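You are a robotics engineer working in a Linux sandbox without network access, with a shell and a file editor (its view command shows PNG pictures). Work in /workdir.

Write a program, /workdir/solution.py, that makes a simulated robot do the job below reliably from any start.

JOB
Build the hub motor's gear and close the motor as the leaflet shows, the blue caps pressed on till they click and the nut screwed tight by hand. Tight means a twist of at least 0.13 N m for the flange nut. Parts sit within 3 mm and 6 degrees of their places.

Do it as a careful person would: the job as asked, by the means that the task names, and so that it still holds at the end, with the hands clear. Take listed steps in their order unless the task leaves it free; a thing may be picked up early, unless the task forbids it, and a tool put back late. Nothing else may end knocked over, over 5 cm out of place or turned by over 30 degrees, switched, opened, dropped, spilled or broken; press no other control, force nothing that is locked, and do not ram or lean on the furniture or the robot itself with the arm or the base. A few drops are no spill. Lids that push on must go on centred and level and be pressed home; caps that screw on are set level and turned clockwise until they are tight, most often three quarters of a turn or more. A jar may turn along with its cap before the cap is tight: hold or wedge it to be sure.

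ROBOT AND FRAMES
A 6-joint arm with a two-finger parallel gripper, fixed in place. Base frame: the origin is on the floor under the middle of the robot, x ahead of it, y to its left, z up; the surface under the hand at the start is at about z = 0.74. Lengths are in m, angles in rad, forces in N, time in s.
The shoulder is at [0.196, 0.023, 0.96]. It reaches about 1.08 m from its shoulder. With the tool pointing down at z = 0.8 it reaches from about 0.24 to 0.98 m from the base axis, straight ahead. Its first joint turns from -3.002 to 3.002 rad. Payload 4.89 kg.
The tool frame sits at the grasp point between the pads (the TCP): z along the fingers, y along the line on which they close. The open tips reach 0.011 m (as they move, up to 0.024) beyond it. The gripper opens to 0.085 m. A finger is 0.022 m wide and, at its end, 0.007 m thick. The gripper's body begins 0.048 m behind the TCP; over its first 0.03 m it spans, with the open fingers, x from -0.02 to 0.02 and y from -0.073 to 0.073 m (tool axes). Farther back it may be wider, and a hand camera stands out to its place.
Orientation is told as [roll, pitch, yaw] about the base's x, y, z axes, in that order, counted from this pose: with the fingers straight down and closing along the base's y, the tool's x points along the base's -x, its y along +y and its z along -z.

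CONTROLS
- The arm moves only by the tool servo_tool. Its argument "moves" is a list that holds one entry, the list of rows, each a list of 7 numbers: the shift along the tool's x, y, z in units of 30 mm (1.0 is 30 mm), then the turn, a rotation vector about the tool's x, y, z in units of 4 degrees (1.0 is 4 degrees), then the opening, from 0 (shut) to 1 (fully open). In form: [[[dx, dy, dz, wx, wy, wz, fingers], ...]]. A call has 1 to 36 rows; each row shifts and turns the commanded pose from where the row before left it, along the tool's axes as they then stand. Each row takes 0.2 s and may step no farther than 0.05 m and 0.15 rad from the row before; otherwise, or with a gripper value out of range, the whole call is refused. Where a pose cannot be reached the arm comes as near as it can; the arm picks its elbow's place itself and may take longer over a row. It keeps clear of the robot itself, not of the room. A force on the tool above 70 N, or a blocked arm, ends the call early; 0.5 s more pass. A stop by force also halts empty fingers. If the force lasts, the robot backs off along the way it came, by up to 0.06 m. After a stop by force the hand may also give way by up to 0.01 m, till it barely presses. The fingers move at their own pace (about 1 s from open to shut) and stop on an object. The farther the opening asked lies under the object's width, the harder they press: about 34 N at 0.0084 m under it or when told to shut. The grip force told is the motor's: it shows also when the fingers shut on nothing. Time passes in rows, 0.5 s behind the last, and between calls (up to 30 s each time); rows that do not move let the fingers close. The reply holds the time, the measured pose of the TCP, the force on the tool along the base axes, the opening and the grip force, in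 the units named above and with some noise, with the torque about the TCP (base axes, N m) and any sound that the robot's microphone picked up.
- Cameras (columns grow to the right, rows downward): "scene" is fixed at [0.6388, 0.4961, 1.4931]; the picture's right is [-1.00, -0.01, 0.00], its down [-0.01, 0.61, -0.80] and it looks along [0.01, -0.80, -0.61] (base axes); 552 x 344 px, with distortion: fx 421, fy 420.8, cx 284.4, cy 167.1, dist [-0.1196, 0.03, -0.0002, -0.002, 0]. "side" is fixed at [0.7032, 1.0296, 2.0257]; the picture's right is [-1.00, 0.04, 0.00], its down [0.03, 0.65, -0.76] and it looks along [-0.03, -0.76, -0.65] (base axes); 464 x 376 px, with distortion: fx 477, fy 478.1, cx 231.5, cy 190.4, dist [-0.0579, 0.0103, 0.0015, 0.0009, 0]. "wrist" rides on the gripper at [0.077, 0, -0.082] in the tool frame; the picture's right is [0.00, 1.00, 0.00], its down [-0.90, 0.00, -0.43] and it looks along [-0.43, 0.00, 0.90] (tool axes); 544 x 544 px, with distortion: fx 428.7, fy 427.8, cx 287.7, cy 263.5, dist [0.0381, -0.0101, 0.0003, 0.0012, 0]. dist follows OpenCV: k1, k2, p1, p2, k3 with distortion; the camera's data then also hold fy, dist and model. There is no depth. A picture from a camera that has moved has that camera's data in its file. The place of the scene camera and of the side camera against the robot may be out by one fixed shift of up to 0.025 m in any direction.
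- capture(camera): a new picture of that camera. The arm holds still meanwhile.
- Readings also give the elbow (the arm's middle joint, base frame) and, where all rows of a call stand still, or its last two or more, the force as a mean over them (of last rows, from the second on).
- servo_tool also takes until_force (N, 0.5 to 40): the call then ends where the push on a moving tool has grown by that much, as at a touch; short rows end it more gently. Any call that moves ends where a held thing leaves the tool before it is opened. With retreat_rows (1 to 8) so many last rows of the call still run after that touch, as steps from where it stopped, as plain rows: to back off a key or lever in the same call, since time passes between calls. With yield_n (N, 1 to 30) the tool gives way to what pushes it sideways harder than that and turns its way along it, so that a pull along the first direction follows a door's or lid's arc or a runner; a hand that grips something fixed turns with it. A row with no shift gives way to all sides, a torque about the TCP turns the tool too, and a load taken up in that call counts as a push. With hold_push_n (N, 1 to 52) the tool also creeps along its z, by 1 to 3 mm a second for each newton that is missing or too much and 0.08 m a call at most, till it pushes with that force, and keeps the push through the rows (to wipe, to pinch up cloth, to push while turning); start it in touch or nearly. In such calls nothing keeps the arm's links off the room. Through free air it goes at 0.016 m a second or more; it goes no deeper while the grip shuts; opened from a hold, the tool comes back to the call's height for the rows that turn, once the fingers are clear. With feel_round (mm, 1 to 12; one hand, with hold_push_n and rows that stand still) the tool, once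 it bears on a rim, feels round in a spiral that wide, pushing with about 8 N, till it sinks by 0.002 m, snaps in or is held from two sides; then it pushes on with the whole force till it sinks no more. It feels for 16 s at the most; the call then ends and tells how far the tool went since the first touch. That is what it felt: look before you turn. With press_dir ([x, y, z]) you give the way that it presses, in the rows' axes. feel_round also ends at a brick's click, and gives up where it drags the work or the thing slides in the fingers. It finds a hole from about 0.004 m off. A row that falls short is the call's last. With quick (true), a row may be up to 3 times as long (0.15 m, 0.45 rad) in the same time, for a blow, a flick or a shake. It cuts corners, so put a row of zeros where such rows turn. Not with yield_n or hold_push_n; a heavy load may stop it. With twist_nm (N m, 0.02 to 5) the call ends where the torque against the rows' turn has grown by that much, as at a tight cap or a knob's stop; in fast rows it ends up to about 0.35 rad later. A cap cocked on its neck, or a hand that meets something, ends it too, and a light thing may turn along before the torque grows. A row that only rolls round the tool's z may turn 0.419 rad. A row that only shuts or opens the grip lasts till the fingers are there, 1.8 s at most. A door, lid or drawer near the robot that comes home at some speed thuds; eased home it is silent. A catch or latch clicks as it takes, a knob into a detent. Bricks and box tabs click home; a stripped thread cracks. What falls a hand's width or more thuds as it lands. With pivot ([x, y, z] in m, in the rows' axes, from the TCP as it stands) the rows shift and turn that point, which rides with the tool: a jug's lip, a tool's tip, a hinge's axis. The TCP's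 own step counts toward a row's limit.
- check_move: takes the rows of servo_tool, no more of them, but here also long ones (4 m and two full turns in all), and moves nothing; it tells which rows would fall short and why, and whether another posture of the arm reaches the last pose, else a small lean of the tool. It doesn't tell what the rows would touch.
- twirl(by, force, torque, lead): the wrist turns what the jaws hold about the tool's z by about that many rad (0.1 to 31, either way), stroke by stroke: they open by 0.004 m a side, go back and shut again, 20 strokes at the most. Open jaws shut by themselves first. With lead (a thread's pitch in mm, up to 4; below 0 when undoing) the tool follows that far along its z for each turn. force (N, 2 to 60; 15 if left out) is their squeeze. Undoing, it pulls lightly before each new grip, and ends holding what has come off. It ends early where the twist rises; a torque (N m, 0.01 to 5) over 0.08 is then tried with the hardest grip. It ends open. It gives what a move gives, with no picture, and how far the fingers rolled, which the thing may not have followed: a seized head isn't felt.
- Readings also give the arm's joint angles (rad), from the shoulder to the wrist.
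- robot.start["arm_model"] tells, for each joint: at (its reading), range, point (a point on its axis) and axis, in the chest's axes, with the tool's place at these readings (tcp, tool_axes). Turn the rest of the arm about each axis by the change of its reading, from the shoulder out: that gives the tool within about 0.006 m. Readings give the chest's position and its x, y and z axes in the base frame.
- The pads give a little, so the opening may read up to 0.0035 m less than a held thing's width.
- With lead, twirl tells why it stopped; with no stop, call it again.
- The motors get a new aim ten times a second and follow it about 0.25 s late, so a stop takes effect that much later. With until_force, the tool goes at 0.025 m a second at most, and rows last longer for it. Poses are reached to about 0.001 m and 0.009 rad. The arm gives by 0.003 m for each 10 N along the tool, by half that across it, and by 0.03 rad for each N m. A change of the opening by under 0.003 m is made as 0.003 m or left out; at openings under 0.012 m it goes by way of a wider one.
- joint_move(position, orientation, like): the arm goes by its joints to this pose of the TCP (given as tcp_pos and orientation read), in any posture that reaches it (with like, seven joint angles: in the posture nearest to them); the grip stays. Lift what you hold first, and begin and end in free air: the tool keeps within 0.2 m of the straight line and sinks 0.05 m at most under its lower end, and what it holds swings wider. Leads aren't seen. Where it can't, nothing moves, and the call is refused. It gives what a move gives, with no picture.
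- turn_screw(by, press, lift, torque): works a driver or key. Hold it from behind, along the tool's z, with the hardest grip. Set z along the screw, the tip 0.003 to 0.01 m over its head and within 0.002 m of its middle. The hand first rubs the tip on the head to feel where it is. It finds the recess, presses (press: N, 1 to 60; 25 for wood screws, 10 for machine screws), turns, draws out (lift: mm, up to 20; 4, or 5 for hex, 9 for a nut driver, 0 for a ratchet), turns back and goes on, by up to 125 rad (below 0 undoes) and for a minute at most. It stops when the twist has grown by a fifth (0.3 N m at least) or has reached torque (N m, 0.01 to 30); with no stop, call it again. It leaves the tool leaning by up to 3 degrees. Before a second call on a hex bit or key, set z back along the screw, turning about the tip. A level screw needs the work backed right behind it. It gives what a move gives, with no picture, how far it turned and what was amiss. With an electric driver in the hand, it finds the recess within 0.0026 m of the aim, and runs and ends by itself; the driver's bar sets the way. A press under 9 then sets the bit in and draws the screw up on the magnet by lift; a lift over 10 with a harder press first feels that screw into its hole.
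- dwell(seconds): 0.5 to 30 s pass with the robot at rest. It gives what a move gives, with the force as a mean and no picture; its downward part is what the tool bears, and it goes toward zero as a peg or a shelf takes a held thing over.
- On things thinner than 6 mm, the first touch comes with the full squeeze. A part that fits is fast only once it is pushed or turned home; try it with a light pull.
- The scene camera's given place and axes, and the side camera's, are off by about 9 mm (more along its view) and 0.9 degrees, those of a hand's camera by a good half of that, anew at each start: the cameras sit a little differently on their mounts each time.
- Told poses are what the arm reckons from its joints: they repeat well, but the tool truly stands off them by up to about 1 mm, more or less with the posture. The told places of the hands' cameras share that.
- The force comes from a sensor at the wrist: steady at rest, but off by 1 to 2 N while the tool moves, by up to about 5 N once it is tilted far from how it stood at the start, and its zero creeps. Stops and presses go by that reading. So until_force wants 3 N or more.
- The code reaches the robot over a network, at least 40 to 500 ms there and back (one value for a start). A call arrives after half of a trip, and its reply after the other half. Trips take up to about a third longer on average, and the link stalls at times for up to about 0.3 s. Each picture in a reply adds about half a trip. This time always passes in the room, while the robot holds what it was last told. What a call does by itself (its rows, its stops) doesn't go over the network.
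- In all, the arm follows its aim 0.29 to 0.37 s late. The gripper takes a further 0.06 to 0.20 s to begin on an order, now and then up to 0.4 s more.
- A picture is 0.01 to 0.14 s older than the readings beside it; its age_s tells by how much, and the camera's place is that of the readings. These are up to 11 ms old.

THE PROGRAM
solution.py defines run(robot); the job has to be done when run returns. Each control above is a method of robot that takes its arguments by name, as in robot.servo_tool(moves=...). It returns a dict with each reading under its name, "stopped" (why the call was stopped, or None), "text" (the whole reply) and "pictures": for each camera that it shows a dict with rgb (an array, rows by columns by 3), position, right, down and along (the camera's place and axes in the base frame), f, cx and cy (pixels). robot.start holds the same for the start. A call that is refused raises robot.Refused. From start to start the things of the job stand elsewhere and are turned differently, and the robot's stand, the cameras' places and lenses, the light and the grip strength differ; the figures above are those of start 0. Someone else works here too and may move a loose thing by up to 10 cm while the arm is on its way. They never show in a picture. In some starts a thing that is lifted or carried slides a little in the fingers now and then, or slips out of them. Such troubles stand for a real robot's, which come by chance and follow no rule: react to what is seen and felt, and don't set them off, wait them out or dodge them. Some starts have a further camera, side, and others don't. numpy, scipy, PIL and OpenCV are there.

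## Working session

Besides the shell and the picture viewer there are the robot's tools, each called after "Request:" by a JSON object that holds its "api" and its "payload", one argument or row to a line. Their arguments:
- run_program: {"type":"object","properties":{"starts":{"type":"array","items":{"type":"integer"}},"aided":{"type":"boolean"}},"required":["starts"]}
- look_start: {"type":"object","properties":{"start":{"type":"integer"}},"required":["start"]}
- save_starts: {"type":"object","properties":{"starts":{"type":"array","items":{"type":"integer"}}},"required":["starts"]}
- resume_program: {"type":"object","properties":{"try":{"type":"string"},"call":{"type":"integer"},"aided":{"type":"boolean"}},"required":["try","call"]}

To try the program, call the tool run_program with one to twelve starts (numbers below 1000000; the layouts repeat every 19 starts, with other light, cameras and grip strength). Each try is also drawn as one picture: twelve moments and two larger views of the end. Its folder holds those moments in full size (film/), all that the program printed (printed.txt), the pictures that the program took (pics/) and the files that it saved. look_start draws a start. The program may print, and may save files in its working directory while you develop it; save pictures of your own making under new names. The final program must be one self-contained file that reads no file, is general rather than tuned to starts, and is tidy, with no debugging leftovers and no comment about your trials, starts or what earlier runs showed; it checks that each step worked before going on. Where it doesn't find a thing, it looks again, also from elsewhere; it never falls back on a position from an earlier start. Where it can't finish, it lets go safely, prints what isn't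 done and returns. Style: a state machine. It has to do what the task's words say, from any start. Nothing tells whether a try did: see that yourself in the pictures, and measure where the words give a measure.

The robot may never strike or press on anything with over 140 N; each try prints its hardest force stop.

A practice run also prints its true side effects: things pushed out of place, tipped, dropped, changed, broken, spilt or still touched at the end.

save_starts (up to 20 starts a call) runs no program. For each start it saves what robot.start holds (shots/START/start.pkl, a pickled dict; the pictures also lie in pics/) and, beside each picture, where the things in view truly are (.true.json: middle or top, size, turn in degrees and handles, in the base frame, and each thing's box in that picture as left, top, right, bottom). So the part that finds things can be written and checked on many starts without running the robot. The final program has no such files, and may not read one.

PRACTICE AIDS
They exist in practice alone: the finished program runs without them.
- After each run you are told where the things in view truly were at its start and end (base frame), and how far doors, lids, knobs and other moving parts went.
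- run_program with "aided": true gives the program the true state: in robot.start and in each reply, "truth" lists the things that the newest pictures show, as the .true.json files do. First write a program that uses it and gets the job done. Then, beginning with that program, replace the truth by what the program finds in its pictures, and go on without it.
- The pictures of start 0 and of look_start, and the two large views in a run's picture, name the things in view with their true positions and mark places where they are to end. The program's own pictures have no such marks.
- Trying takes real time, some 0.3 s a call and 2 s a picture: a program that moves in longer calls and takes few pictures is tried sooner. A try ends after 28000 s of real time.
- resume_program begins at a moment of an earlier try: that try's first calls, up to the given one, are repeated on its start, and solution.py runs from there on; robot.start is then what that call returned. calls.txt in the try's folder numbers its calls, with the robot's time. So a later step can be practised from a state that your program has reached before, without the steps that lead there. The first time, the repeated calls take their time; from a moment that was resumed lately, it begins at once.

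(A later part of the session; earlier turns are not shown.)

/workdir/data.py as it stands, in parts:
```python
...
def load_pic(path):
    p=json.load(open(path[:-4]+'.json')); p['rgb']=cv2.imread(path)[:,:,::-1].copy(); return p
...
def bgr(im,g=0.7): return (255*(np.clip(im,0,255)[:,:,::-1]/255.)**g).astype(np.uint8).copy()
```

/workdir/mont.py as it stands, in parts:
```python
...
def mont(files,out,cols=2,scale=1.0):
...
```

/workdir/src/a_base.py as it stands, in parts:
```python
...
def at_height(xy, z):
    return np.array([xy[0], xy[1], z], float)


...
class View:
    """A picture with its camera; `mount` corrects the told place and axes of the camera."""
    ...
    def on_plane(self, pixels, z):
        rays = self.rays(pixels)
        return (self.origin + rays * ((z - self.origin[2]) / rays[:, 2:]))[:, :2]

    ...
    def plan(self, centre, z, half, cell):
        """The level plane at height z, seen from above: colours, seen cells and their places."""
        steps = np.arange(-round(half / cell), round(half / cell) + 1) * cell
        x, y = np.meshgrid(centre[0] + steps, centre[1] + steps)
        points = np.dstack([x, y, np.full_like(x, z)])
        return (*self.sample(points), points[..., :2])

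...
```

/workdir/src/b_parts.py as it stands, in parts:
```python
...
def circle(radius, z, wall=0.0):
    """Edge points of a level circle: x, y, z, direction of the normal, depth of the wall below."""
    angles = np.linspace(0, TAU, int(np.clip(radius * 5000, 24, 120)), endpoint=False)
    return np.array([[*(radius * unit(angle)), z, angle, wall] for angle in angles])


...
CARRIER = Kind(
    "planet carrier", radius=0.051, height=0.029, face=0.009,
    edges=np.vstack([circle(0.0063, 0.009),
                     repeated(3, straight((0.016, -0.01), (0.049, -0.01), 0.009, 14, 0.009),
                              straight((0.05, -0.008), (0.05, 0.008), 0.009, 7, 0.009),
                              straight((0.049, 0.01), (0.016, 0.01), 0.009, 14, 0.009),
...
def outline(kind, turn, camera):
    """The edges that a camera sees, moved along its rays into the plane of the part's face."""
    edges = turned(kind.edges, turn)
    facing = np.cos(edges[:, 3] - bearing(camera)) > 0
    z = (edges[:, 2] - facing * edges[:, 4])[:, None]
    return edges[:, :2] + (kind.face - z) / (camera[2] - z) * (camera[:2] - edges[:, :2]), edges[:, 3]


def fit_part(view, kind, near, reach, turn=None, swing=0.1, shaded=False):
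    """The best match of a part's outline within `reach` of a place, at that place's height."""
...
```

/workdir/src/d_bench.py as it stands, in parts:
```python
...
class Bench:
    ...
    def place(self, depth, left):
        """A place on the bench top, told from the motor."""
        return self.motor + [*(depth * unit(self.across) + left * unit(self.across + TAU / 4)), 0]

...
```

```bash
cd /workdir && for s in 38 43 50; do echo == $s; cat runs/016_start$s/printed.txt | cut -c1-200 | grep -v "^chest"; done
```

```text
== 38
motor [ 0.6867 -0.3322  0.7398] mount [ 0.0025 -0.0015 -0.006   0.0062 -0.0017  0.0074] 0.21 [-44.9 -44.9]
leaflet (array([ 0.93699002, -0.305006  ]), array([ 0.62626463, -0.58828986]))
parts 12
planet carrier hover [ 0.8 -0.6  0. ] 0.47 room 0.024 True -0.75 0.0
  grip [28.2  0.  27.2] [ 0.3 -1.  -0. ] 0.38 0.0199
  above [-0.4  0.4 -0. ] 0.35 -0.007 0.0199
  entry [-0.57 -0.92] short [ 0.57 -0.8   0.1 ] [-0.2, -0.3, -1.6] 
  seated [-1.   -0.33] 0.54 True -0.011 
sun gear hover [-0.8 -0.2  0. ] 0.69 room 0.02 True -0.26 0.0
  grip [-0.7  0.  37.9] [-0.4 -0.8 -0. ] 0.77 0.0195
  above [0.1 0.  0. ] 0.55 -0.0 0.0195
  entry [0.8 0.6] short [0.07 0.05 0.11] [0.0, -0.1, 0.9] 
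  seated [0.25 0.  ] 0.44 True 0.784 
planet gear 1 hover [-0.7 -0.3  0. ] 0.9 room 0.058 True -0.13 0.0
  grip [ 0.2  0.  26.1] [ 0.2 -0.8 -0. ] 0.95 0.0336
  above [0.  0.1 0. ] 0.89 -0.0 0.0336
  entry [-0.58  0.43] short [-0.6   0.22  0.2 ] [-0.8, 0.0, 0.8] 
  seated [ 0.63 -0.32] 0.84 True 0.784 
planet gear 2 hover [-1.1 -0.5  0. ] 0.91 room 0.035 True -0.13 0.0
  grip [-0.6  0.  26.6] [ 0.  -0.7 -0. ] 0.94 0.034
  above [-0.1 -0.  -0. ] 0.99 -0.0 0.034
  entry [-0.48  0.54] short [-0.41 -0.29 18.  ] [0.2, 0.0, -0.4] felt  [-0.0, 0.0001, 0.9601]
stopped in row 5: it sank and bears again, or is held from two sides; the commanded pose is now the measured one
short [-0.6  -2.15  0.22] [0.4, -0.2, 0.3] 
  seated [-1.65 -0.25] 0.85 True 0.784 
planet gear 3 hover [-1.4 -0.4  0. ] 0.86 room 0.084 False -0.26 -0.15
  grip [ 0.8  0.  28.8] [-0.7 -0.8  0.1] 0.95 0.034
planet gear 3 hover [0.4 0.  0. ] 0.89 room 0.049 True -0.13 0.0
  grip [-0.2 -0.  26.7] [ 0.  -0.8  0. ] 0.95 0.034
  above [-0.1  0.1 -0. ] 0.94 -0.0 0.034
  entry [-0.76 -0.11] short [-0.51 -0.01  0.4 ] [-0.1, 0.1, 0.8] 
  seated [0.38 0.  ] 0.84 True 0.784 
pin cap 1 hover [-1.  -0.1  0. ] 0.91 room 0.056 True -0.26 0.0
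  grip [ 0.8  0.  28.2] [ 0.2 -1.1 -0. ] 0.91 0.0147
  above [-0.   0.1  0. ] 0.88 -0.0 0.0147
  entry [0.02 0.45] short [-0.05  0.05  3.71] [-0.5, 0.2, -1.0] felt  [-0.0, 0.0001, 0.9601]
stopped in row 5: it sank and bears again, or is held from two sides; the commanded pose is now the measured one
short [ 1.15 -1.06 -0.48] [-0.7, 0.7, 5.2] 
  touch 1.1 press True -0.8 [-6.7, 6.2, 35.6]
  seated [-0.7  0. ] 0.87 True 0.784 
pin cap 2 hover [-1.  -0.3  0. ] 0.9 room 0.077 True -0.26 0.0
  grip [ 0.1  0.  27.1] [ 0.7 -1.  -0. ] 0.91 0.0147
  above [ 1.1 -0.2  0. ] 0.6 -0.0 0.0147
pin cap 2: it slid in the fingers
   at 420.3 carry
pin cap 2 hover [ 0.6 -0.8  0. ] 0.91 room 0.021 True -0.26 0.0
  grip [ 0.2  0.  27.3] [ 0.5 -1.1 -0. ] 0.91 0.0147
  above [-0.1  0.3  0. ] 0.72 -0.0 0.0147
  entry [0.06 0.  ] short [ 0.12 -0.57  4.6 ] [-0.6, 0.1, 0.0] felt 0.0001, 0.0001, 0.9599]
stopped in row 5: it sank and bears again, or is held from two sides; the commanded pose is now the measured one
short [-0.26 -2.15 -0.07] [0.0, -0.3, 7.1] 
  touch 1.1 press True -1.0 [-5.5, 5.1, 36.0]
  seated [-1.46 -0.06] 0.9 True 0.784 
pin cap 3 hover [-1.  -0.3  0. ] 0.91 room 0.124 True -0.13 0.0
  grip [ 0.3  0.  28. ] [ 0.2 -0.8 -0. ] 0.93 0.0147
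  above [ 0.   0.2 -0. ] 0.89 -0.0 0.0147
  entry [-0.07 -0.81] short [ 0.08 -0.67  4.3 ] [-0.6, 0.1, 0.2] felt  0.0001, 0.9598]
stopped in row 5: it sank and bears again, or is held from two sides; the commanded pose is now the measured one
short [-0.48  0.24 -0.19] [-1.1, 0.4, 7.5] 
  touch 1.1 press True -0.6 [-6.6, 3.1, 37.3]
  seated [0.13 0.13] 0.9 True 0.784 
ring gear hover [-0.1 -0.7  0. ] 0.9 room 0.037 True -0.65 0.35
  grip [-2.3 51.4 30.1] [-2.4 -0.7 -0.9] 0.82 0.0092
  above [ 0.4 -0.5  0.1] 0.72 -0.0 0.0092
  entry [35.99  0.08] short [0.56 0.29 0.27] [-0.1, 0.3, -1.2] 
  seated [ 1.56 -0.56] 0.61 True 0.784 
motor cover hover [-0.4 -0.3  0. ] 0.88 room 0.14 True -0.91 0.0
  grip [-0.   0.  54.7] [-0.4 -0.7 -0. ] 0.77 0.0359
  above [ 1.  -0.2 -0. ] 0.78 0.0 0.0359
motor cover: it slid in the fingers
   at 631.1 carry
motor cover hover [-0.3  0.   0. ] 0.89 room 0.065 True -0.78 0.0
  grip [-0.  -0.  54.1] [-0.2 -0.8 -0. ] 0.79 0.0359
  above [ 0.4 -0.  -0. ] 0.77 0.0 0.0359
  entry [ 0.85 -0.39] short [ 0.5  -0.44 -0.2 ] [1.1, -0.1, -1.6] 
  seated [-0.56  0.33] 0.86 True 0.784 
axle spacer hover [-0.3 -0.1  0. ] 0.81 room 0.062 True -0.39 0.0
  grip [ 0.   0.  27.9] [ 0.1 -0.7  0. ] 0.7 0.0221
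  above [-0.1 -0.4 -0. ] 0.64 -0.0 0.0221
  entry [-1.33  0.8 ] short [0.21 0.08 0.2 ] [0.2, -0.5, 0.6] 
  seated [0.25 0.  ] 0.75 True 0.784 
flange nut hover [-0.6  0.1  0. ] 0.84 room 0.009 False -0.82 -0.15
  grip [-6.3  0.  31.9] [-0.5 -0.8  0.1] 0.93 0.0221
flange nut hover [ 1.  -0.6  0. ] 0.78 room 0.044 True -0.8 0.0
  grip [ 0.5  0.  29.1] [ 0.1 -0.8 -0. ] 0.77 0.0221
  above [-0.  -0.1 -0. ] 0.66 0.013 0.0221
  entry [0.53 0.71] short [ 0.74 -0.42 -0.1 ] [0.2, -0.6, 0.5] 
  twirl None [ 0.6855 -0.3319  0.9068] [0.01, 0.01, 0.0]
  twirl None [ 0.6862 -0.3317  0.9027] [0.0, 0.04, 0.0]
  twirl the twist at the wrist rose to the torque asked for [ 0.6857 -0.3314  0.9022] [-0.05, 0.06, 0.01]
  seated [-0.06  0.44] 0.76 False 1.316 
The gear is built and the motor is closed.
== 43
motor [ 0.5798 -0.2264  0.7396] mount [ 0.0051 -0.0004 -0.0037 -0.0038  0.003  -0.0049] 0.14 [-45. -45.]
leaflet (array([ 0.81064966, -0.29254437]), array([ 0.48891595, -0.56322464]))
parts 12
planet carrier hover [1.9 0.4 0. ] 0.46 room 0.045 True -0.86 0.0
  grip [26.7  0.  27.8] [1.2 0.5 0. ] 0.33 0.0201
  above [ 0.4 -0.3 -0. ] 0.32 -0.004 0.0201
  entry [-0.05  0.64] short [0.68 0.72 4.24] [-0.2, 0.4, -1.2] felt  z of: [2.967, -3.142]
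the tool went since the first touch: [-0.0002, -0.0002, -0.0016]
planet carrier: it stuck -0.0006 m above its place
   at 124.0 insert
planet carrier hover [ 5.1 -6.1  0. ] 0.41 room 0.063 True -0.76 0.0
  grip [27.4 -0.  27. ] [ 0.8  0.3 -0. ] 0.34 0.0201
  above [-0.2 -0.2  0. ] 0.36 0.0 0.0201
  entry [-0.62 -0.23] short [-2.000e-02  1.900e-01  6.216e+01] [-0.6, 0.6, -1.0] felt [-0.0, -0.0001, 0.9599]
stopped in row 5: it sank and bears again, or is held from two sides; the commanded pose is now the measured one
short [ 0.74  0.33 -0.05] [-1.0, 1.5, 2.0] 
  seated [-1.   -0.33] 0.52 True -0.019 
sun gear hover [-0.3  0.4  0. ] 0.87 room 0.013 True -2.09 0.0
  grip [-0.2 -0.  37.5] [ 1.3  0.2 -0. ] 0.97 0.019
  above [-0.2 -0.1 -0. ] 0.5 0.0 0.019
  entry [ 0.28 -0.81] short [0.3  0.04 0.1 ] [-0.4, 0.9, 0.3] 
  seated [ 0.   -0.57] 0.38 True 0.785 
planet gear 1 hover [-0.4  1.   0. ] 0.84 room 0.031 True -0.26 0.0
  grip [-0.2  0.  26.3] [ 0.4  0.1 -0. ] 0.89 0.034
  above [ 0.1 -0.   0. ] 0.83 0.0 0.034
  entry [-0.02 -0.62] short [0.27 0.14 0.11] [-0.3, 0.6, 1.2] 
  seated [ 0.19 -0.63] 0.82 True 0.785 
planet gear 2 hover [-0.1  0.7  0. ] 0.86 room 0.021 True -0.0 0.0
  grip [ 0.   0.  26.3] [0.5 0.  0. ] 0.93 0.034
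  above [-0.1  0.  -0. ] 0.99 0.0 0.034
  entry [0.82 0.28] short [ 0.61 -0.05 -0.  ] [-0.4, 0.2, 1.4] 
  seated [-0.06 -0.25] 0.85 True 0.785 
planet gear 3 hover [-0.2  1.   0. ] 0.87 room 0.086 True -0.0 0.0
  grip [-0.1 -0.  26. ] [ 0.3  0.  -0. ] 0.94 0.034
  above [ 0.   0.1 -0. ] 0.86 0.0 0.034
  entry [-0.6  -0.41] short [ 0.32 -0.7   0.3 ] [0.0, 0.7, 1.2] 
  seated [ 0.57 -0.38] 0.82 True 0.785 
pin cap 1 hover [-0.3  0.3  0. ] 0.72 room 0.106 True 0.13 0.0
  grip [ 0.2 -0.  27. ] [ 1.   0.8 -0. ] 0.51 0.015
  above [ 0.6 -1.9  0. ] 0.47 -0.0 0.015
  entry [-0.3   0.49] short [0.23 0.86 2.4 ] [-0.8, 1.6, -1.9] felt [-0.0, -0.0001, 0.9599]
stopped in row 5: it sank and bears again, or is held from two sides; the commanded pose is now the measured one
short [ 1.21  0.78 -1.28] [-1.1, 1.0, 7.9] 
  touch -0.3 press True -0.4 [-2.4, 1.2, 4.3]
  seated [0.38 0.  ] 0.8 True 0.785 
pin cap 2 hover [-0.2  0.7  0. ] 0.88 room 0.155 True 0.13 0.0
pin cap 2: the fingers closed to 0.0000 m
   at 434.5 take
pin cap 2 hover [-0.6  0.1  0. ] 0.88 room 0.181 True 0.26 0.0
  grip [ 0.6 -0.  28.2] [ 0.9  0.4 -0. ] 0.62 0.015
  above [-0.1 -1.5  0. ] 0.41 -0.0 0.015
  entry [1.04 0.18] short [ 1.09 -0.57 -0.9 ] [-0.1, 0.7, -0.5] 
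  touch -0.1 press True -0.4 [-2.5, 1.5, 5.3]
  seated [-0.19  0.19] 0.78 True 0.785 
pin cap 3 hover [-1.   0.3  0. ] 0.81 room 0.004 False -0.79 -0.15
  grip [-5.9 -0.  29.9] [ 0.7 -0.1 -0.1] 0.74 0.015
pin cap 3 hover [-0.1 -0.6  0. ] 0.88 room 0.029 True -0.13 0.0
  grip [-0.4  0.  27.8] [ 0.7 -0.3  0. ] 0.63 0.015
  above [-0.2 -0.7  0. ] 0.48 0.0 0.015
  entry [ 0.1  -0.04] short [ 0.32 -0.09  3.9 ] [0.2, 0.0, 0.3] felt -0.0001, 0.9599]
stopped in row 5: it sank and bears again, or is held from two sides; the commanded pose is now the measured one
short [ 1.48 -0.46  0.32] [0.3, 0.0, 1.8] 
  touch 1.1 press True -0.4 [-2.1, 1.3, 5.0]
  seated [-0.19 -1.27] 0.84 True 0.785 
ring gear hover [0. 0. 0.] 0.89 room 0.034 True -0.79 0.35
  grip [-2.4 51.4 29.9] [-2.1  0.1 -0.8] 0.83 0.0092
  above [ 0.4 -0.7  0.2] 0.68 -0.0 0.0092
  entry [36.89  0.12] short [ 1.12 -0.16  0.76] [-0.2, 0.8, -2.7] 
  seated [ 1.11 -0.89] 0.56 True 0.785 
motor cover hover [0.6 0.6 0. ] 0.91 room 0.113 True -1.05 0.0
  grip [ 0.1 -0.  53.4] [ 0.9  0.2 -0. ] 0.81 0.036
  above [-0.1 -0.3  0. ] 0.79 -0.0 0.036
  entry [ 0.24 -0.53] short [-0.61  0.44  0.2 ] [-0.7, 0.0, -1.4] 
  seated [0.67 0.  ] 0.84 True 0.785 
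axle spacer hover [-0.4  0.8  0. ] 0.75 room 0.021 True -0.26 0.0
  grip [ 0.1  0.  28.1] [ 0.7  0.1 -0. ] 0.61 0.0218
  above [ 0.1 -0.5 -0. ] 0.54 -0.0 0.0218
  entry [-0.1   0.57] short [-0.05  0.25  0.3 ] [-0.6, 0.4, 0.7] 
  seated [0.83 0.  ] 0.74 True 0.785 
flange nut hover [0.  0.1 0. ] 0.85 room 0.212 True -0.96 0.0
  grip [ 0.5  0.  30. ] [ 0.6 -0.1  0. ] 0.68 0.0221
  above [ 0.2  0.  -0. ] 0.59 0.013 0.0221
  entry [-0.48  0.12] short [ 0.02  0.27 -0.11] [-0.5, 0.8, 1.3] 
  twirl None [ 0.5798 -0.2259  0.9086] [-0.08, -0.02, 0.02]
  twirl None [ 0.5798 -0.226   0.9055] [-0.01, 0.1, 0.01]
  twirl the twist at the wrist rose to the torque asked for [ 0.5801 -0.2261  0.9053] [0.01, -0.02, -0.01]
  seated [0.19 0.57] 0.72 False 0.303 
The gear is built and the motor is closed.
== 50
motor [ 0.6512 -0.2967  0.7393] mount [ 0.0057 -0.0012  0.002  -0.001   0.0008 -0.0012] 0.16 [-45.1 -45.1]
leaflet (array([ 0.93062611, -0.34599099]), array([ 0.61165475, -0.62390458]))
parts 12
planet carrier hover [ 1.7 -0.7  0. ] 0.5 room 0.084 True 0.77 0.0
  grip [27.2  0.  28. ] [-0.2 -0.3 -0. ] 0.42 0.02
  above [-0.4 -0.8 -0. ] 0.38 -0.007 0.02
  entry [-0.14 -0.68] short [ 0.   -0.7  -0.12] [-0.4, 0.7, 0.7] 
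  seated [-0.44 -0.89] 0.54 True -0.007 
sun gear hover [-0.2  0.7  0. ] 0.61 room 0.027 True -0.26 0.0
  grip [ 0.2 -0.  37.5] [ 0.  -0.6  0. ] 0.73 0.0195
  above [-0.2 -0.3 -0. ] 0.48 0.0 0.0195
  entry [ 0.13 -0.78] short [-0.31  0.23  0.2 ] [0.2, 0.1, 0.6] 
  seated [0.44 0.25] 0.37 True 0.787 
planet gear 1 hover [0.4 0.2 0. ] 0.98 room 0.012 True -2.23 0.0
  grip [ 0.   0.  26.6] [-0.8 -0.6 -0. ] 0.99 0.0341
  above [ 0.1 -0.1 -0. ] 0.82 0.0 0.0341
  entry [-0.15  0.56] short [0.15 0.2  0.21] [0.1, 0.2, 0.7] 
  seated [0.63 0.13] 0.84 True 0.787 
planet gear 2 hover [-0.3  0.3  0. ] 0.89 room 0.032 True -0.0 0.0
  grip [ 0.6 -0.  26.9] [-0.2 -0.6  0. ] 0.94 0.0335
  above [-0. -0.  0.] 0.99 -0.0 0.0335
  entry [0.41 0.2 ] short [ 0.3  -0.02 18.6 ] [0.0, 0.0, 0.3] felt ion: [0.0, 0.0, 0.9599]
stopped in row 5: it sank and bears again, or is held from two sides; the commanded pose is now the measured one
short [ 0.31 -0.71  0.4 ] [-0.5, 0.2, 1.0] 
  seated [0.76 0.76] 0.86 True 0.787 
planet gear 3 hover [0.1 0.6 0. ] 0.88 room 0.156 True -0.13 0.0
  grip [ 0.7 -0.  26.3] [ 0.4 -0.6 -0. ] 0.92 0.0341
  above [-0.2  0.1  0. ] 0.91 -0.0 0.0341
  entry [0.37 0.26] short [0.   0.29 0.51] [0.0, -0.1, 0.3] 
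  seated [0.25 0.  ] 0.85 True 0.787 
pin cap 1 hover [-0.4 -0.1  0. ] 0.9 room 0.03 True -0.13 0.0
  grip [ 0.3 -0.  27.4] [ 0.5 -0.8  0. ] 0.92 0.0148
  above [ 0.3 -0.1 -0. ] 0.74 0.0 0.0148
  entry [-0.86 -0.66] short [-0.33 -0.38  4.09] [-0.4, 0.5, 0.3] felt .0, 0.9599]
heard: snap
stopped in row 5: it sank and bears again, or is held from two sides; the commanded pose is now the measured one
short [ 0.24 -0.19 -1.3 ] [-1.6, 1.0, 7.6] 
  touch -0.0 press True -0.0 [-1.2, 0.8, 4.5]
  seated [ 0.63 -0.13] 0.88 True 0.787 
pin cap 2 hover [-0.7 -0.3  0. ] 0.89 room 0.07 True -0.13 0.0
  grip [ 0.1 -0.  27.4] [ 0.5 -1.  -0. ] 0.9 0.0148
  above [-0.1 -0.2  0. ] 0.61 0.0 0.0148
  entry [0.   0.07] short [ 0.3  -0.47  3.81] [0.1, 0.1, 0.4] felt ion: [0.0, 0.0, 0.9599]
stopped in row 5: it sank and bears again, or is held from two sides; the commanded pose is now the measured one
short [-0.04 -2.39 -0.16] [0.1, 0.2, 1.2] 
  touch 1.2 press True -1.2 [-4.3, 4.9, 37.9]
  seated [-1.08  0.38] 0.89 True 0.787 
pin cap 3 hover [-0.8  0.5  0. ] 0.84 room 0.004 False -0.79 -0.15
  grip [-6.1 -0.  30.9] [ 0.1 -1.2 -0. ] 0.83 0.0148
pin cap 3 hover [0.3 0.8 0. ] 0.9 room 0.048 True -0.53 0.0
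  grip [ 0.4 -0.  27.6] [ 0.5 -0.8 -0. ] 0.93 0.0148
  above [-0.1  0.1 -0. ] 0.84 0.0 0.0148
  entry [ 0.28 -0.44] short [ 0.42 -0.39  3.6 ] [-0.4, 0.3, 0.4] felt 0, 0.0001, 0.96]
stopped in row 5: it sank and bears again, or is held from two sides; the commanded pose is now the measured one
short [-0.52  0.53 -0.18] [-0.5, 0.0, 1.0] 
  touch 1.3 press True -0.5 [-7.6, 3.8, 39.3]
  seated [0.25 0.32] 0.89 True 0.787 
ring gear hover [0.3 0.3 0. ] 0.93 room 0.043 True -0.79 0.35
  grip [ -1.4 -51.3  29.1] [-2.7 -0.9 -1. ] 0.94 0.0091
  above [-0.3  0.1 -0.1] 0.94 0.0 0.0091
  entry [35.86  0.74] short [0.62 0.62 1.59] [0.5, -0.7, -3.2] 
  seated [ 2.78 -1.33] 0.59 True 0.787 ring gear: it isn't seen in its place
   at 480.1 inspect
The ring gear wasn't found.
Not done: ring gear, motor cover, axle spacer, flange nut
```

View /workdir/runs/016_start38/film.png

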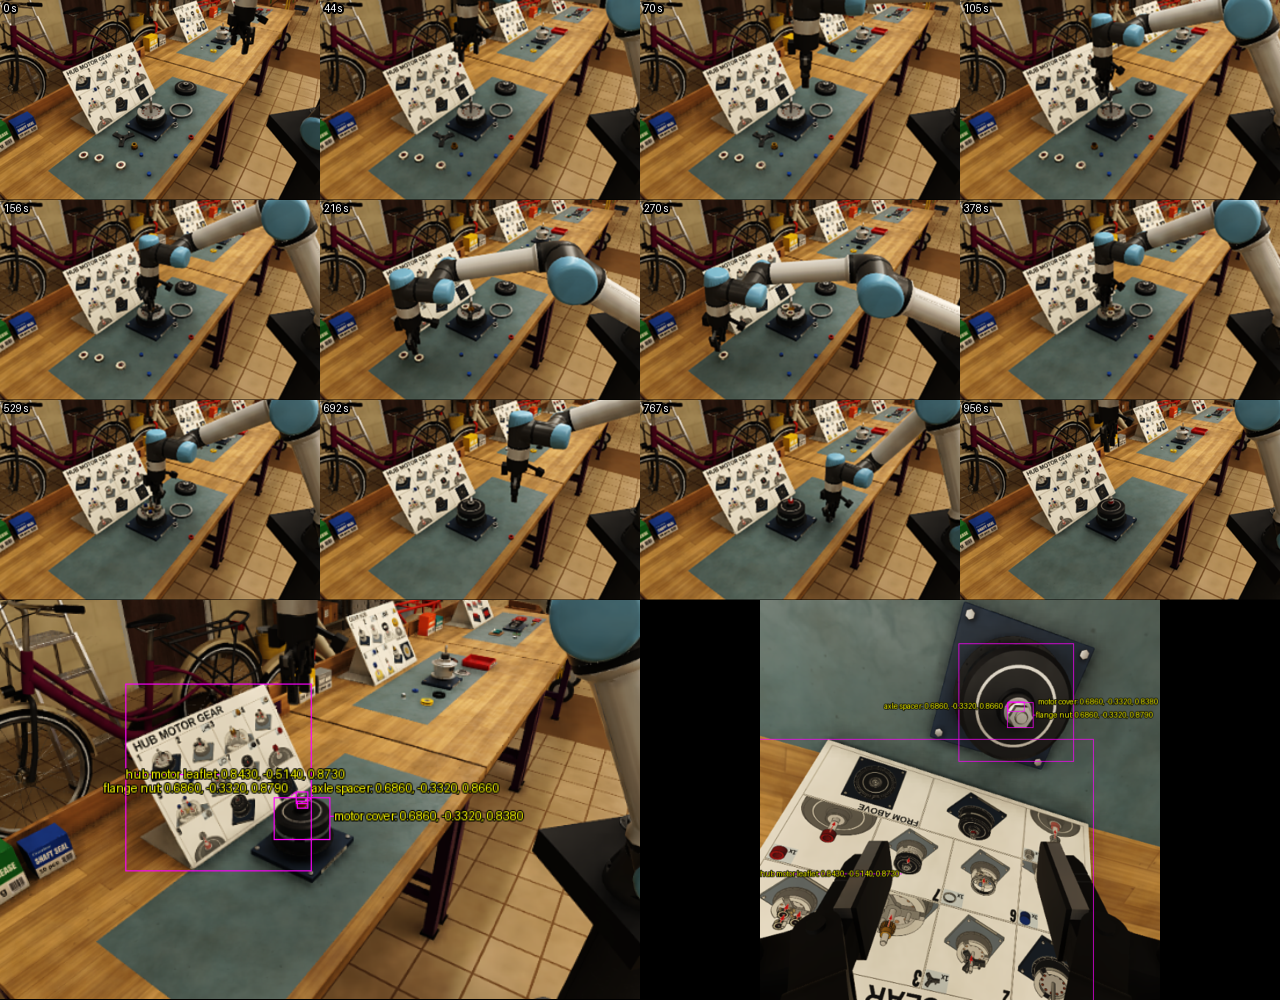

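```bash
cd /workdir && grep -n "" runs/016_start50/calls.txt | sed -n 255,300p | cut -c1-170; ls runs/016_start50/pics | tail -40 | tr '\n' ' '; cat mont.py
```

```text
255:255 447.1 s servo_tool
256:256 447.1 s capture
257:257 448.4 s servo_tool
258:258 451.1 s servo_tool
259:259 452.5 s servo_tool
260:260 454.6 s servo_tool
261:261 454.6 s capture
262:262 456.7 s servo_tool
263:263 458.9 s servo_tool
264:264 461.8 s servo_tool
265:265 461.8 s capture
266:266 465.7 s servo_tool
267:267 466.9 s servo_tool
268:268 468.1 s servo_tool
269:269 470.3 s servo_tool
270:270 471.9 s servo_tool
271:271 473.1 s servo_tool
272:272 475.2 s servo_tool
273:273 477.0 s servo_tool
274:274 480.1 s servo_tool
275:275 480.1 s capture
276:276 481.2 s servo_tool
277:277 482.8 s servo_tool
278:278 485.1 s servo_tool
279:279 486.7 s servo_tool
280:280 488.2 s servo_tool
281:281 490.6 s servo_tool
282:282 490.6 s capture
283:283 492.4 s servo_tool
284:284 495.0 s servo_tool
285:285 495.1 s capture
286:286 498.3 s servo_tool
287:287 499.6 s servo_tool
288:288 499.6 s capture
289:289 502.9 s servo_tool
290:290 503.0 s capture
291:291 506.5 s servo_tool
292:292 506.6 s capture
293:293 509.9 s servo_tool
294:294 510.0 s capture
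295:295 513.3 s servo_tool
296:296 513.4 s capture
297:297 516.8 s servo_tool
298:298 516.8 s capture
299:299 518.6 s servo_tool
300:300 521.4 s servo_tool
344_wrist.json 344_wrist.png 348_wrist.json 348_wrist.png 351_wrist.json 351_wrist.png 354_wrist.json 354_wrist.png 357_wrist.json 357_wrist.png 360_wrist.json 360_wrist.png 364_wrist.json 364_wrist.png 366_wrist.json 366_wrist.png 368_wrist.json 368_wrist.png 370_wrist.json 370_wrist.png 372_wrist.json 372_wrist.png 374_wrist.json 374_wrist.png 376_wrist.json 376_wrist.png 378_wrist.json 378_wrist.png 381_wrist.json 381_wrist.png 383_wrist.json 383_wrist.png 385_wrist.json 385_wrist.png 387_wrist.json 387_wrist.png 389_wrist.json 389_wrist.png 391_wrist.json 391_wrist.png import sys,cv2,numpy as np
def mont(files,out,cols=2,scale=1.0):
    ims=[cv2.imread(f) if isinstance(f,str) else f for f in files]
    ims=[cv2.resize(i,None,fx=scale,fy=scale,interpolation=cv2.INTER_CUBIC if scale>1 else cv2.INTER_AREA) for i in ims]
    h=max(i.shape[0] for i in ims); w=max(i.shape[1] for i in ims)
    rows=(len(ims)+cols-1)//cols
    o=np.zeros((rows*h,cols*w,3),np.uint8)
    for k,i in enumerate(ims):
        if i.ndim==2: i=cv2.cvtColor(i,cv2.COLOR_GRAY2BGR)
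        o[k//cols*h:k//cols*h+i.shape[0],k%cols*w:k%cols*w+i.shape[1]]=i
    cv2.imwrite(out,o)
if __name__=='__main__':
    mont(sys.argv[4:],sys.argv[1],int(sys.argv[2]),float(sys.argv[3]))
```

```bash
cd /workdir && ls runs/016_start50/pics/*.png | sed 's/.*\///' | tr '\n' ' ' | cut -c1-900; echo; P=runs/016_start50/pics; ls $P/2[6-9]*.png $P/3[0-2]*.png
```

```text
000_scene.png 000_side.png 000_wrist.png 005_wrist.png 007_wrist.png 010_wrist.png 012_wrist.png 015_wrist.png 017_wrist.png 020_wrist.png 022_wrist.png 025_wrist.png 027_wrist.png 031_wrist.png 035_wrist.png 039_wrist.png 043_wrist.png 045_wrist.png 048_wrist.png 050_wrist.png 054_wrist.png 060_wrist.png 066_wrist.png 078_wrist.png 082_wrist.png 088_wrist.png 093_wrist.png 105_wrist.png 108_wrist.png 114_wrist.png 119_wrist.png 131_wrist.png 134_wrist.png 140_wrist.png 145_wrist.png 158_wrist.png 162_wrist.png 167_wrist.png 172_wrist.png 183_wrist.png 186_wrist.png 192_wrist.png 196_wrist.png 215_wrist.png 218_wrist.png 224_wrist.png 228_wrist.png 247_wrist.png 250_wrist.png 256_wrist.png 265_wrist.png 271_wrist.png 275_wrist.png 293_wrist.png 296_wrist.png 302_wrist.png 306_wrist.png 317_wrist.png 324_wrist.png 327_wrist.png 331_wrist.png 333_wrist.png 335_wrist.png 337_wrist.png 339_w

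runs/016_start50/pics/265_wrist.png
runs/016_start50/pics/271_wrist.png
runs/016_start50/pics/275_wrist.png
runs/016_start50/pics/293_wrist.png
runs/016_start50/pics/296_wrist.png
runs/016_start50/pics/302_wrist.png
runs/016_start50/pics/306_wrist.png
runs/016_start50/pics/317_wrist.png
runs/016_start50/pics/324_wrist.png
runs/016_start50/pics/327_wrist.png
```

```bash
cd /workdir && P=runs/016_start50/pics; python3 mont.py v/a.png 2 1.0 $P/296_wrist.png $P/302_wrist.png $P/306_wrist.png $P/317_wrist.png
```

```text
(no output)
```

View /workdir/v/a.png

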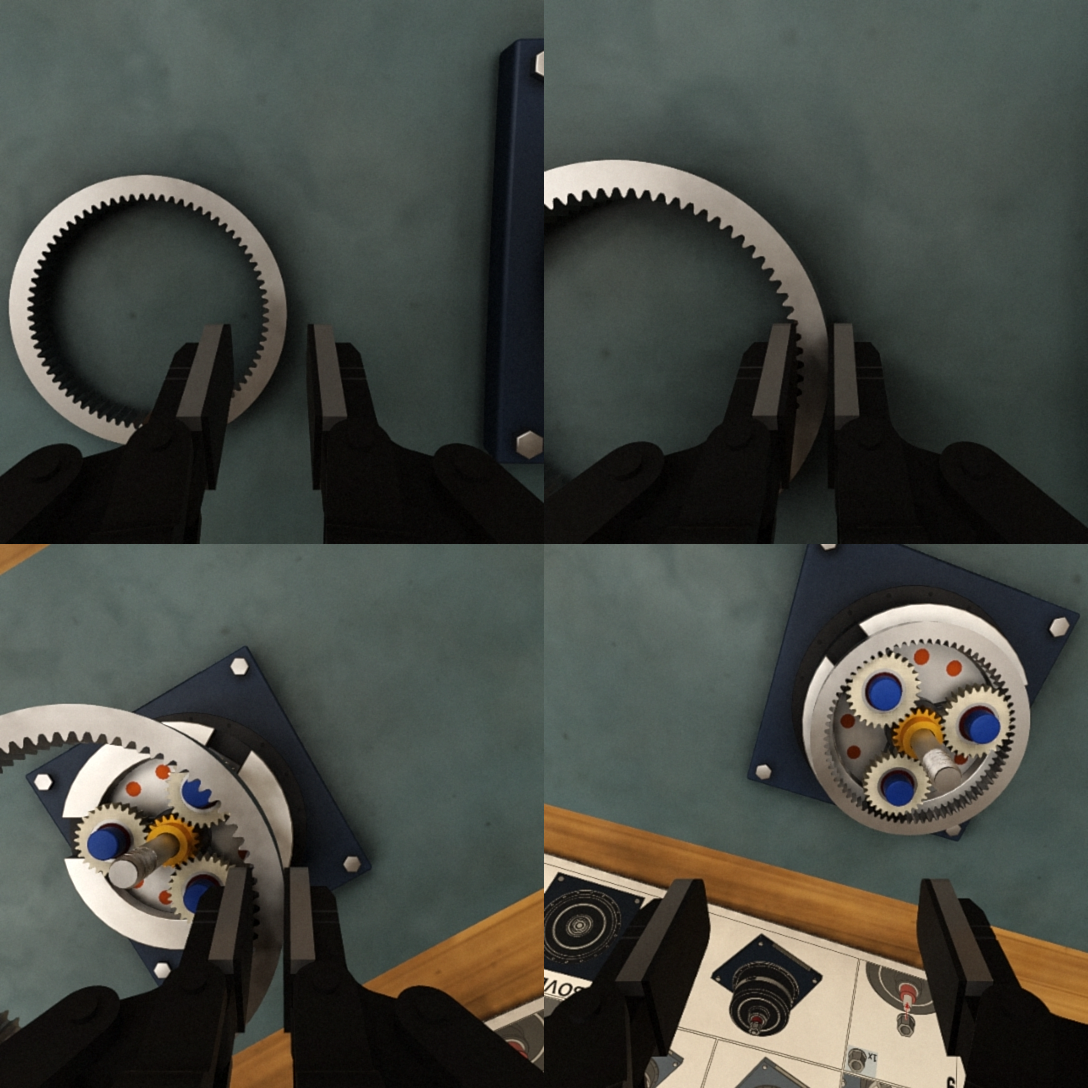

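```bash
cd /workdir && P=runs/016_start43/pics; ls $P/*.png | sed 's/.*\///;s/_wrist.png//' | tr '\n' ' '
```

```text
000_scene.png 000_side.png 000 005 007 010 012 015 017 020 022 025 027 031 035 039 043 045 048 053 059 065 084 090 095 110 113 119 124 135 138 144 149 160 163 169 173 185 188 193 198 209 212 218 222 241 244 256 259 264 269 285 288 293 303 308 313 331 334 339 343 354 357 362 367 377 380 386 390 400 403 409 413 426 
```

```bash
cd /workdir && P=runs/016_start43/pics; python3 mont.py v/a.png 4 0.7 $P/{059,065,084,090,095,110,218,222,259,264,269,285}_wrist.png
```

```text
(no output)
```

View /workdir/v/a.png

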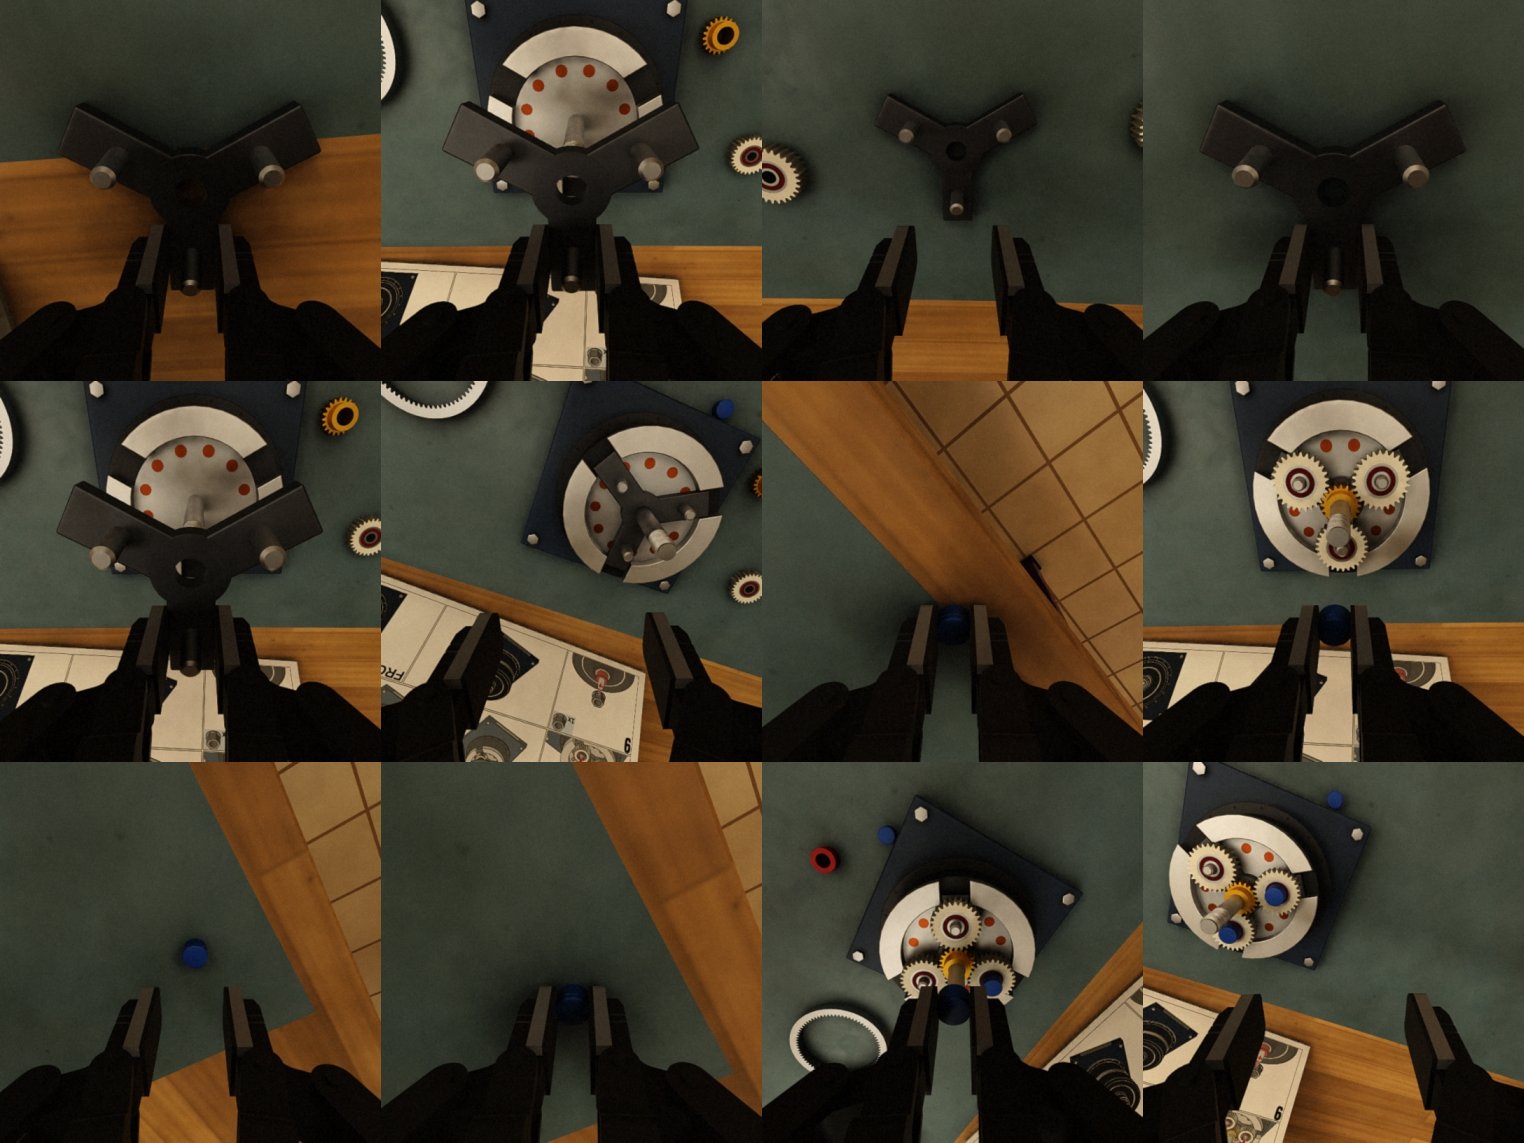

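```bash
cd /workdir && cat tl.py | head -40; cat runs/016_start43/pics/090_wrist.json | head -c 900; cat data.py | head -50
```

```text
import glob
for _f in sorted(glob.glob('/workdir/src/[a-d]_*.py')): exec(open(_f).read())
from data import *
from mont import mont
import time,pickle
np.set_printoptions(precision=2,suppress=True,linewidth=150)
def hview(sh,mount):
    v=View(sh[1]['pictures']['wrist'],mount); r=sh[2]; ro,pi,ya=r['orientation']; A=attitude(ya,pi,ro); p=np.array(r['tcp_pos'])
    S=finger_sections(r['gripper_width'])[:6]
    for sg in (-1,1):
        for a,b in zip(S,S[1:]):
            v.hide(p+np.array([[x*q[3],sg*y,q[0]] for q in (a,b) for x in (-1,1) for y in q[1:3]])@A.T)
    return v
{"position": [0.7602, -0.0147, 0.8473], "right": [0.6811, 0.7322, 0.003], "down": [0.6575, -0.6133, 0.4377], "along": [0.3224, -0.2961, -0.8991], "f": 428.7, "cx": 287.7, "cy": 263.5, "fy": 427.8, "dist": [0.0381, -0.0101, 0.0003, 0.0012, 0], "model": "radial", "age_s": 0.085}import pickle,glob,json,numpy as np,cv2
def load_pic(path):
    p=json.load(open(path[:-4]+'.json')); p['rgb']=cv2.imread(path)[:,:,::-1].copy(); return p
def collected():
    for f in sorted(glob.glob('runs/011_start*/shots.pkl')):
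        yield f.split('start')[1].split('/')[0],pickle.load(open(f,'rb'))
def bgr(im,g=0.7): return (255*(np.clip(im,0,255)[:,:,::-1]/255.)**g).astype(np.uint8).copy()
```

```bash
cd /workdir && cat > t20.py <<'EOF'
exec(open('tl.py').read())
mount=np.array([0.0051,-0.0004,-0.0037,-0.0038,0.003,-0.0049]); top=0.7396
ims=[]
for n in ('084','090'):
    v=View(load_pic(f'runs/016_start43/pics/{n}_wrist.png'),mount)
    c=at_height(v.on_plane([[280,215 if n=='084' else 272]],top+0.009)[0],top)
    s=fit_part(v,CARRIER,c,0.006,None,shaded=True); print(s.place,s.turn,s.score)
    cell=0.00015
    col,seen,pl=v.plan(s.place,top+0.009,0.058,cell)
    im=bgr(col*2.0,0.6)
    pts,nr=outline(CARRIER,s.turn,v.origin-s.place)
    for p in pts:
        q=(s.place[:2]+p-pl[0,0])/cell; cv2.circle(im,(int(round(q[0])),int(round(q[1]))),1,(0,0,255),-1)
    ims.append(im)
mont(ims,'v/a.png',2,1.0)
EOF
python3 t20.py
```

```text
[ 0.8  -0.05  0.74] -0.7455357051728863 0.6622243672832254
[ 0.8  -0.05  0.74] -0.7498451601160822 0.348091349393296
```

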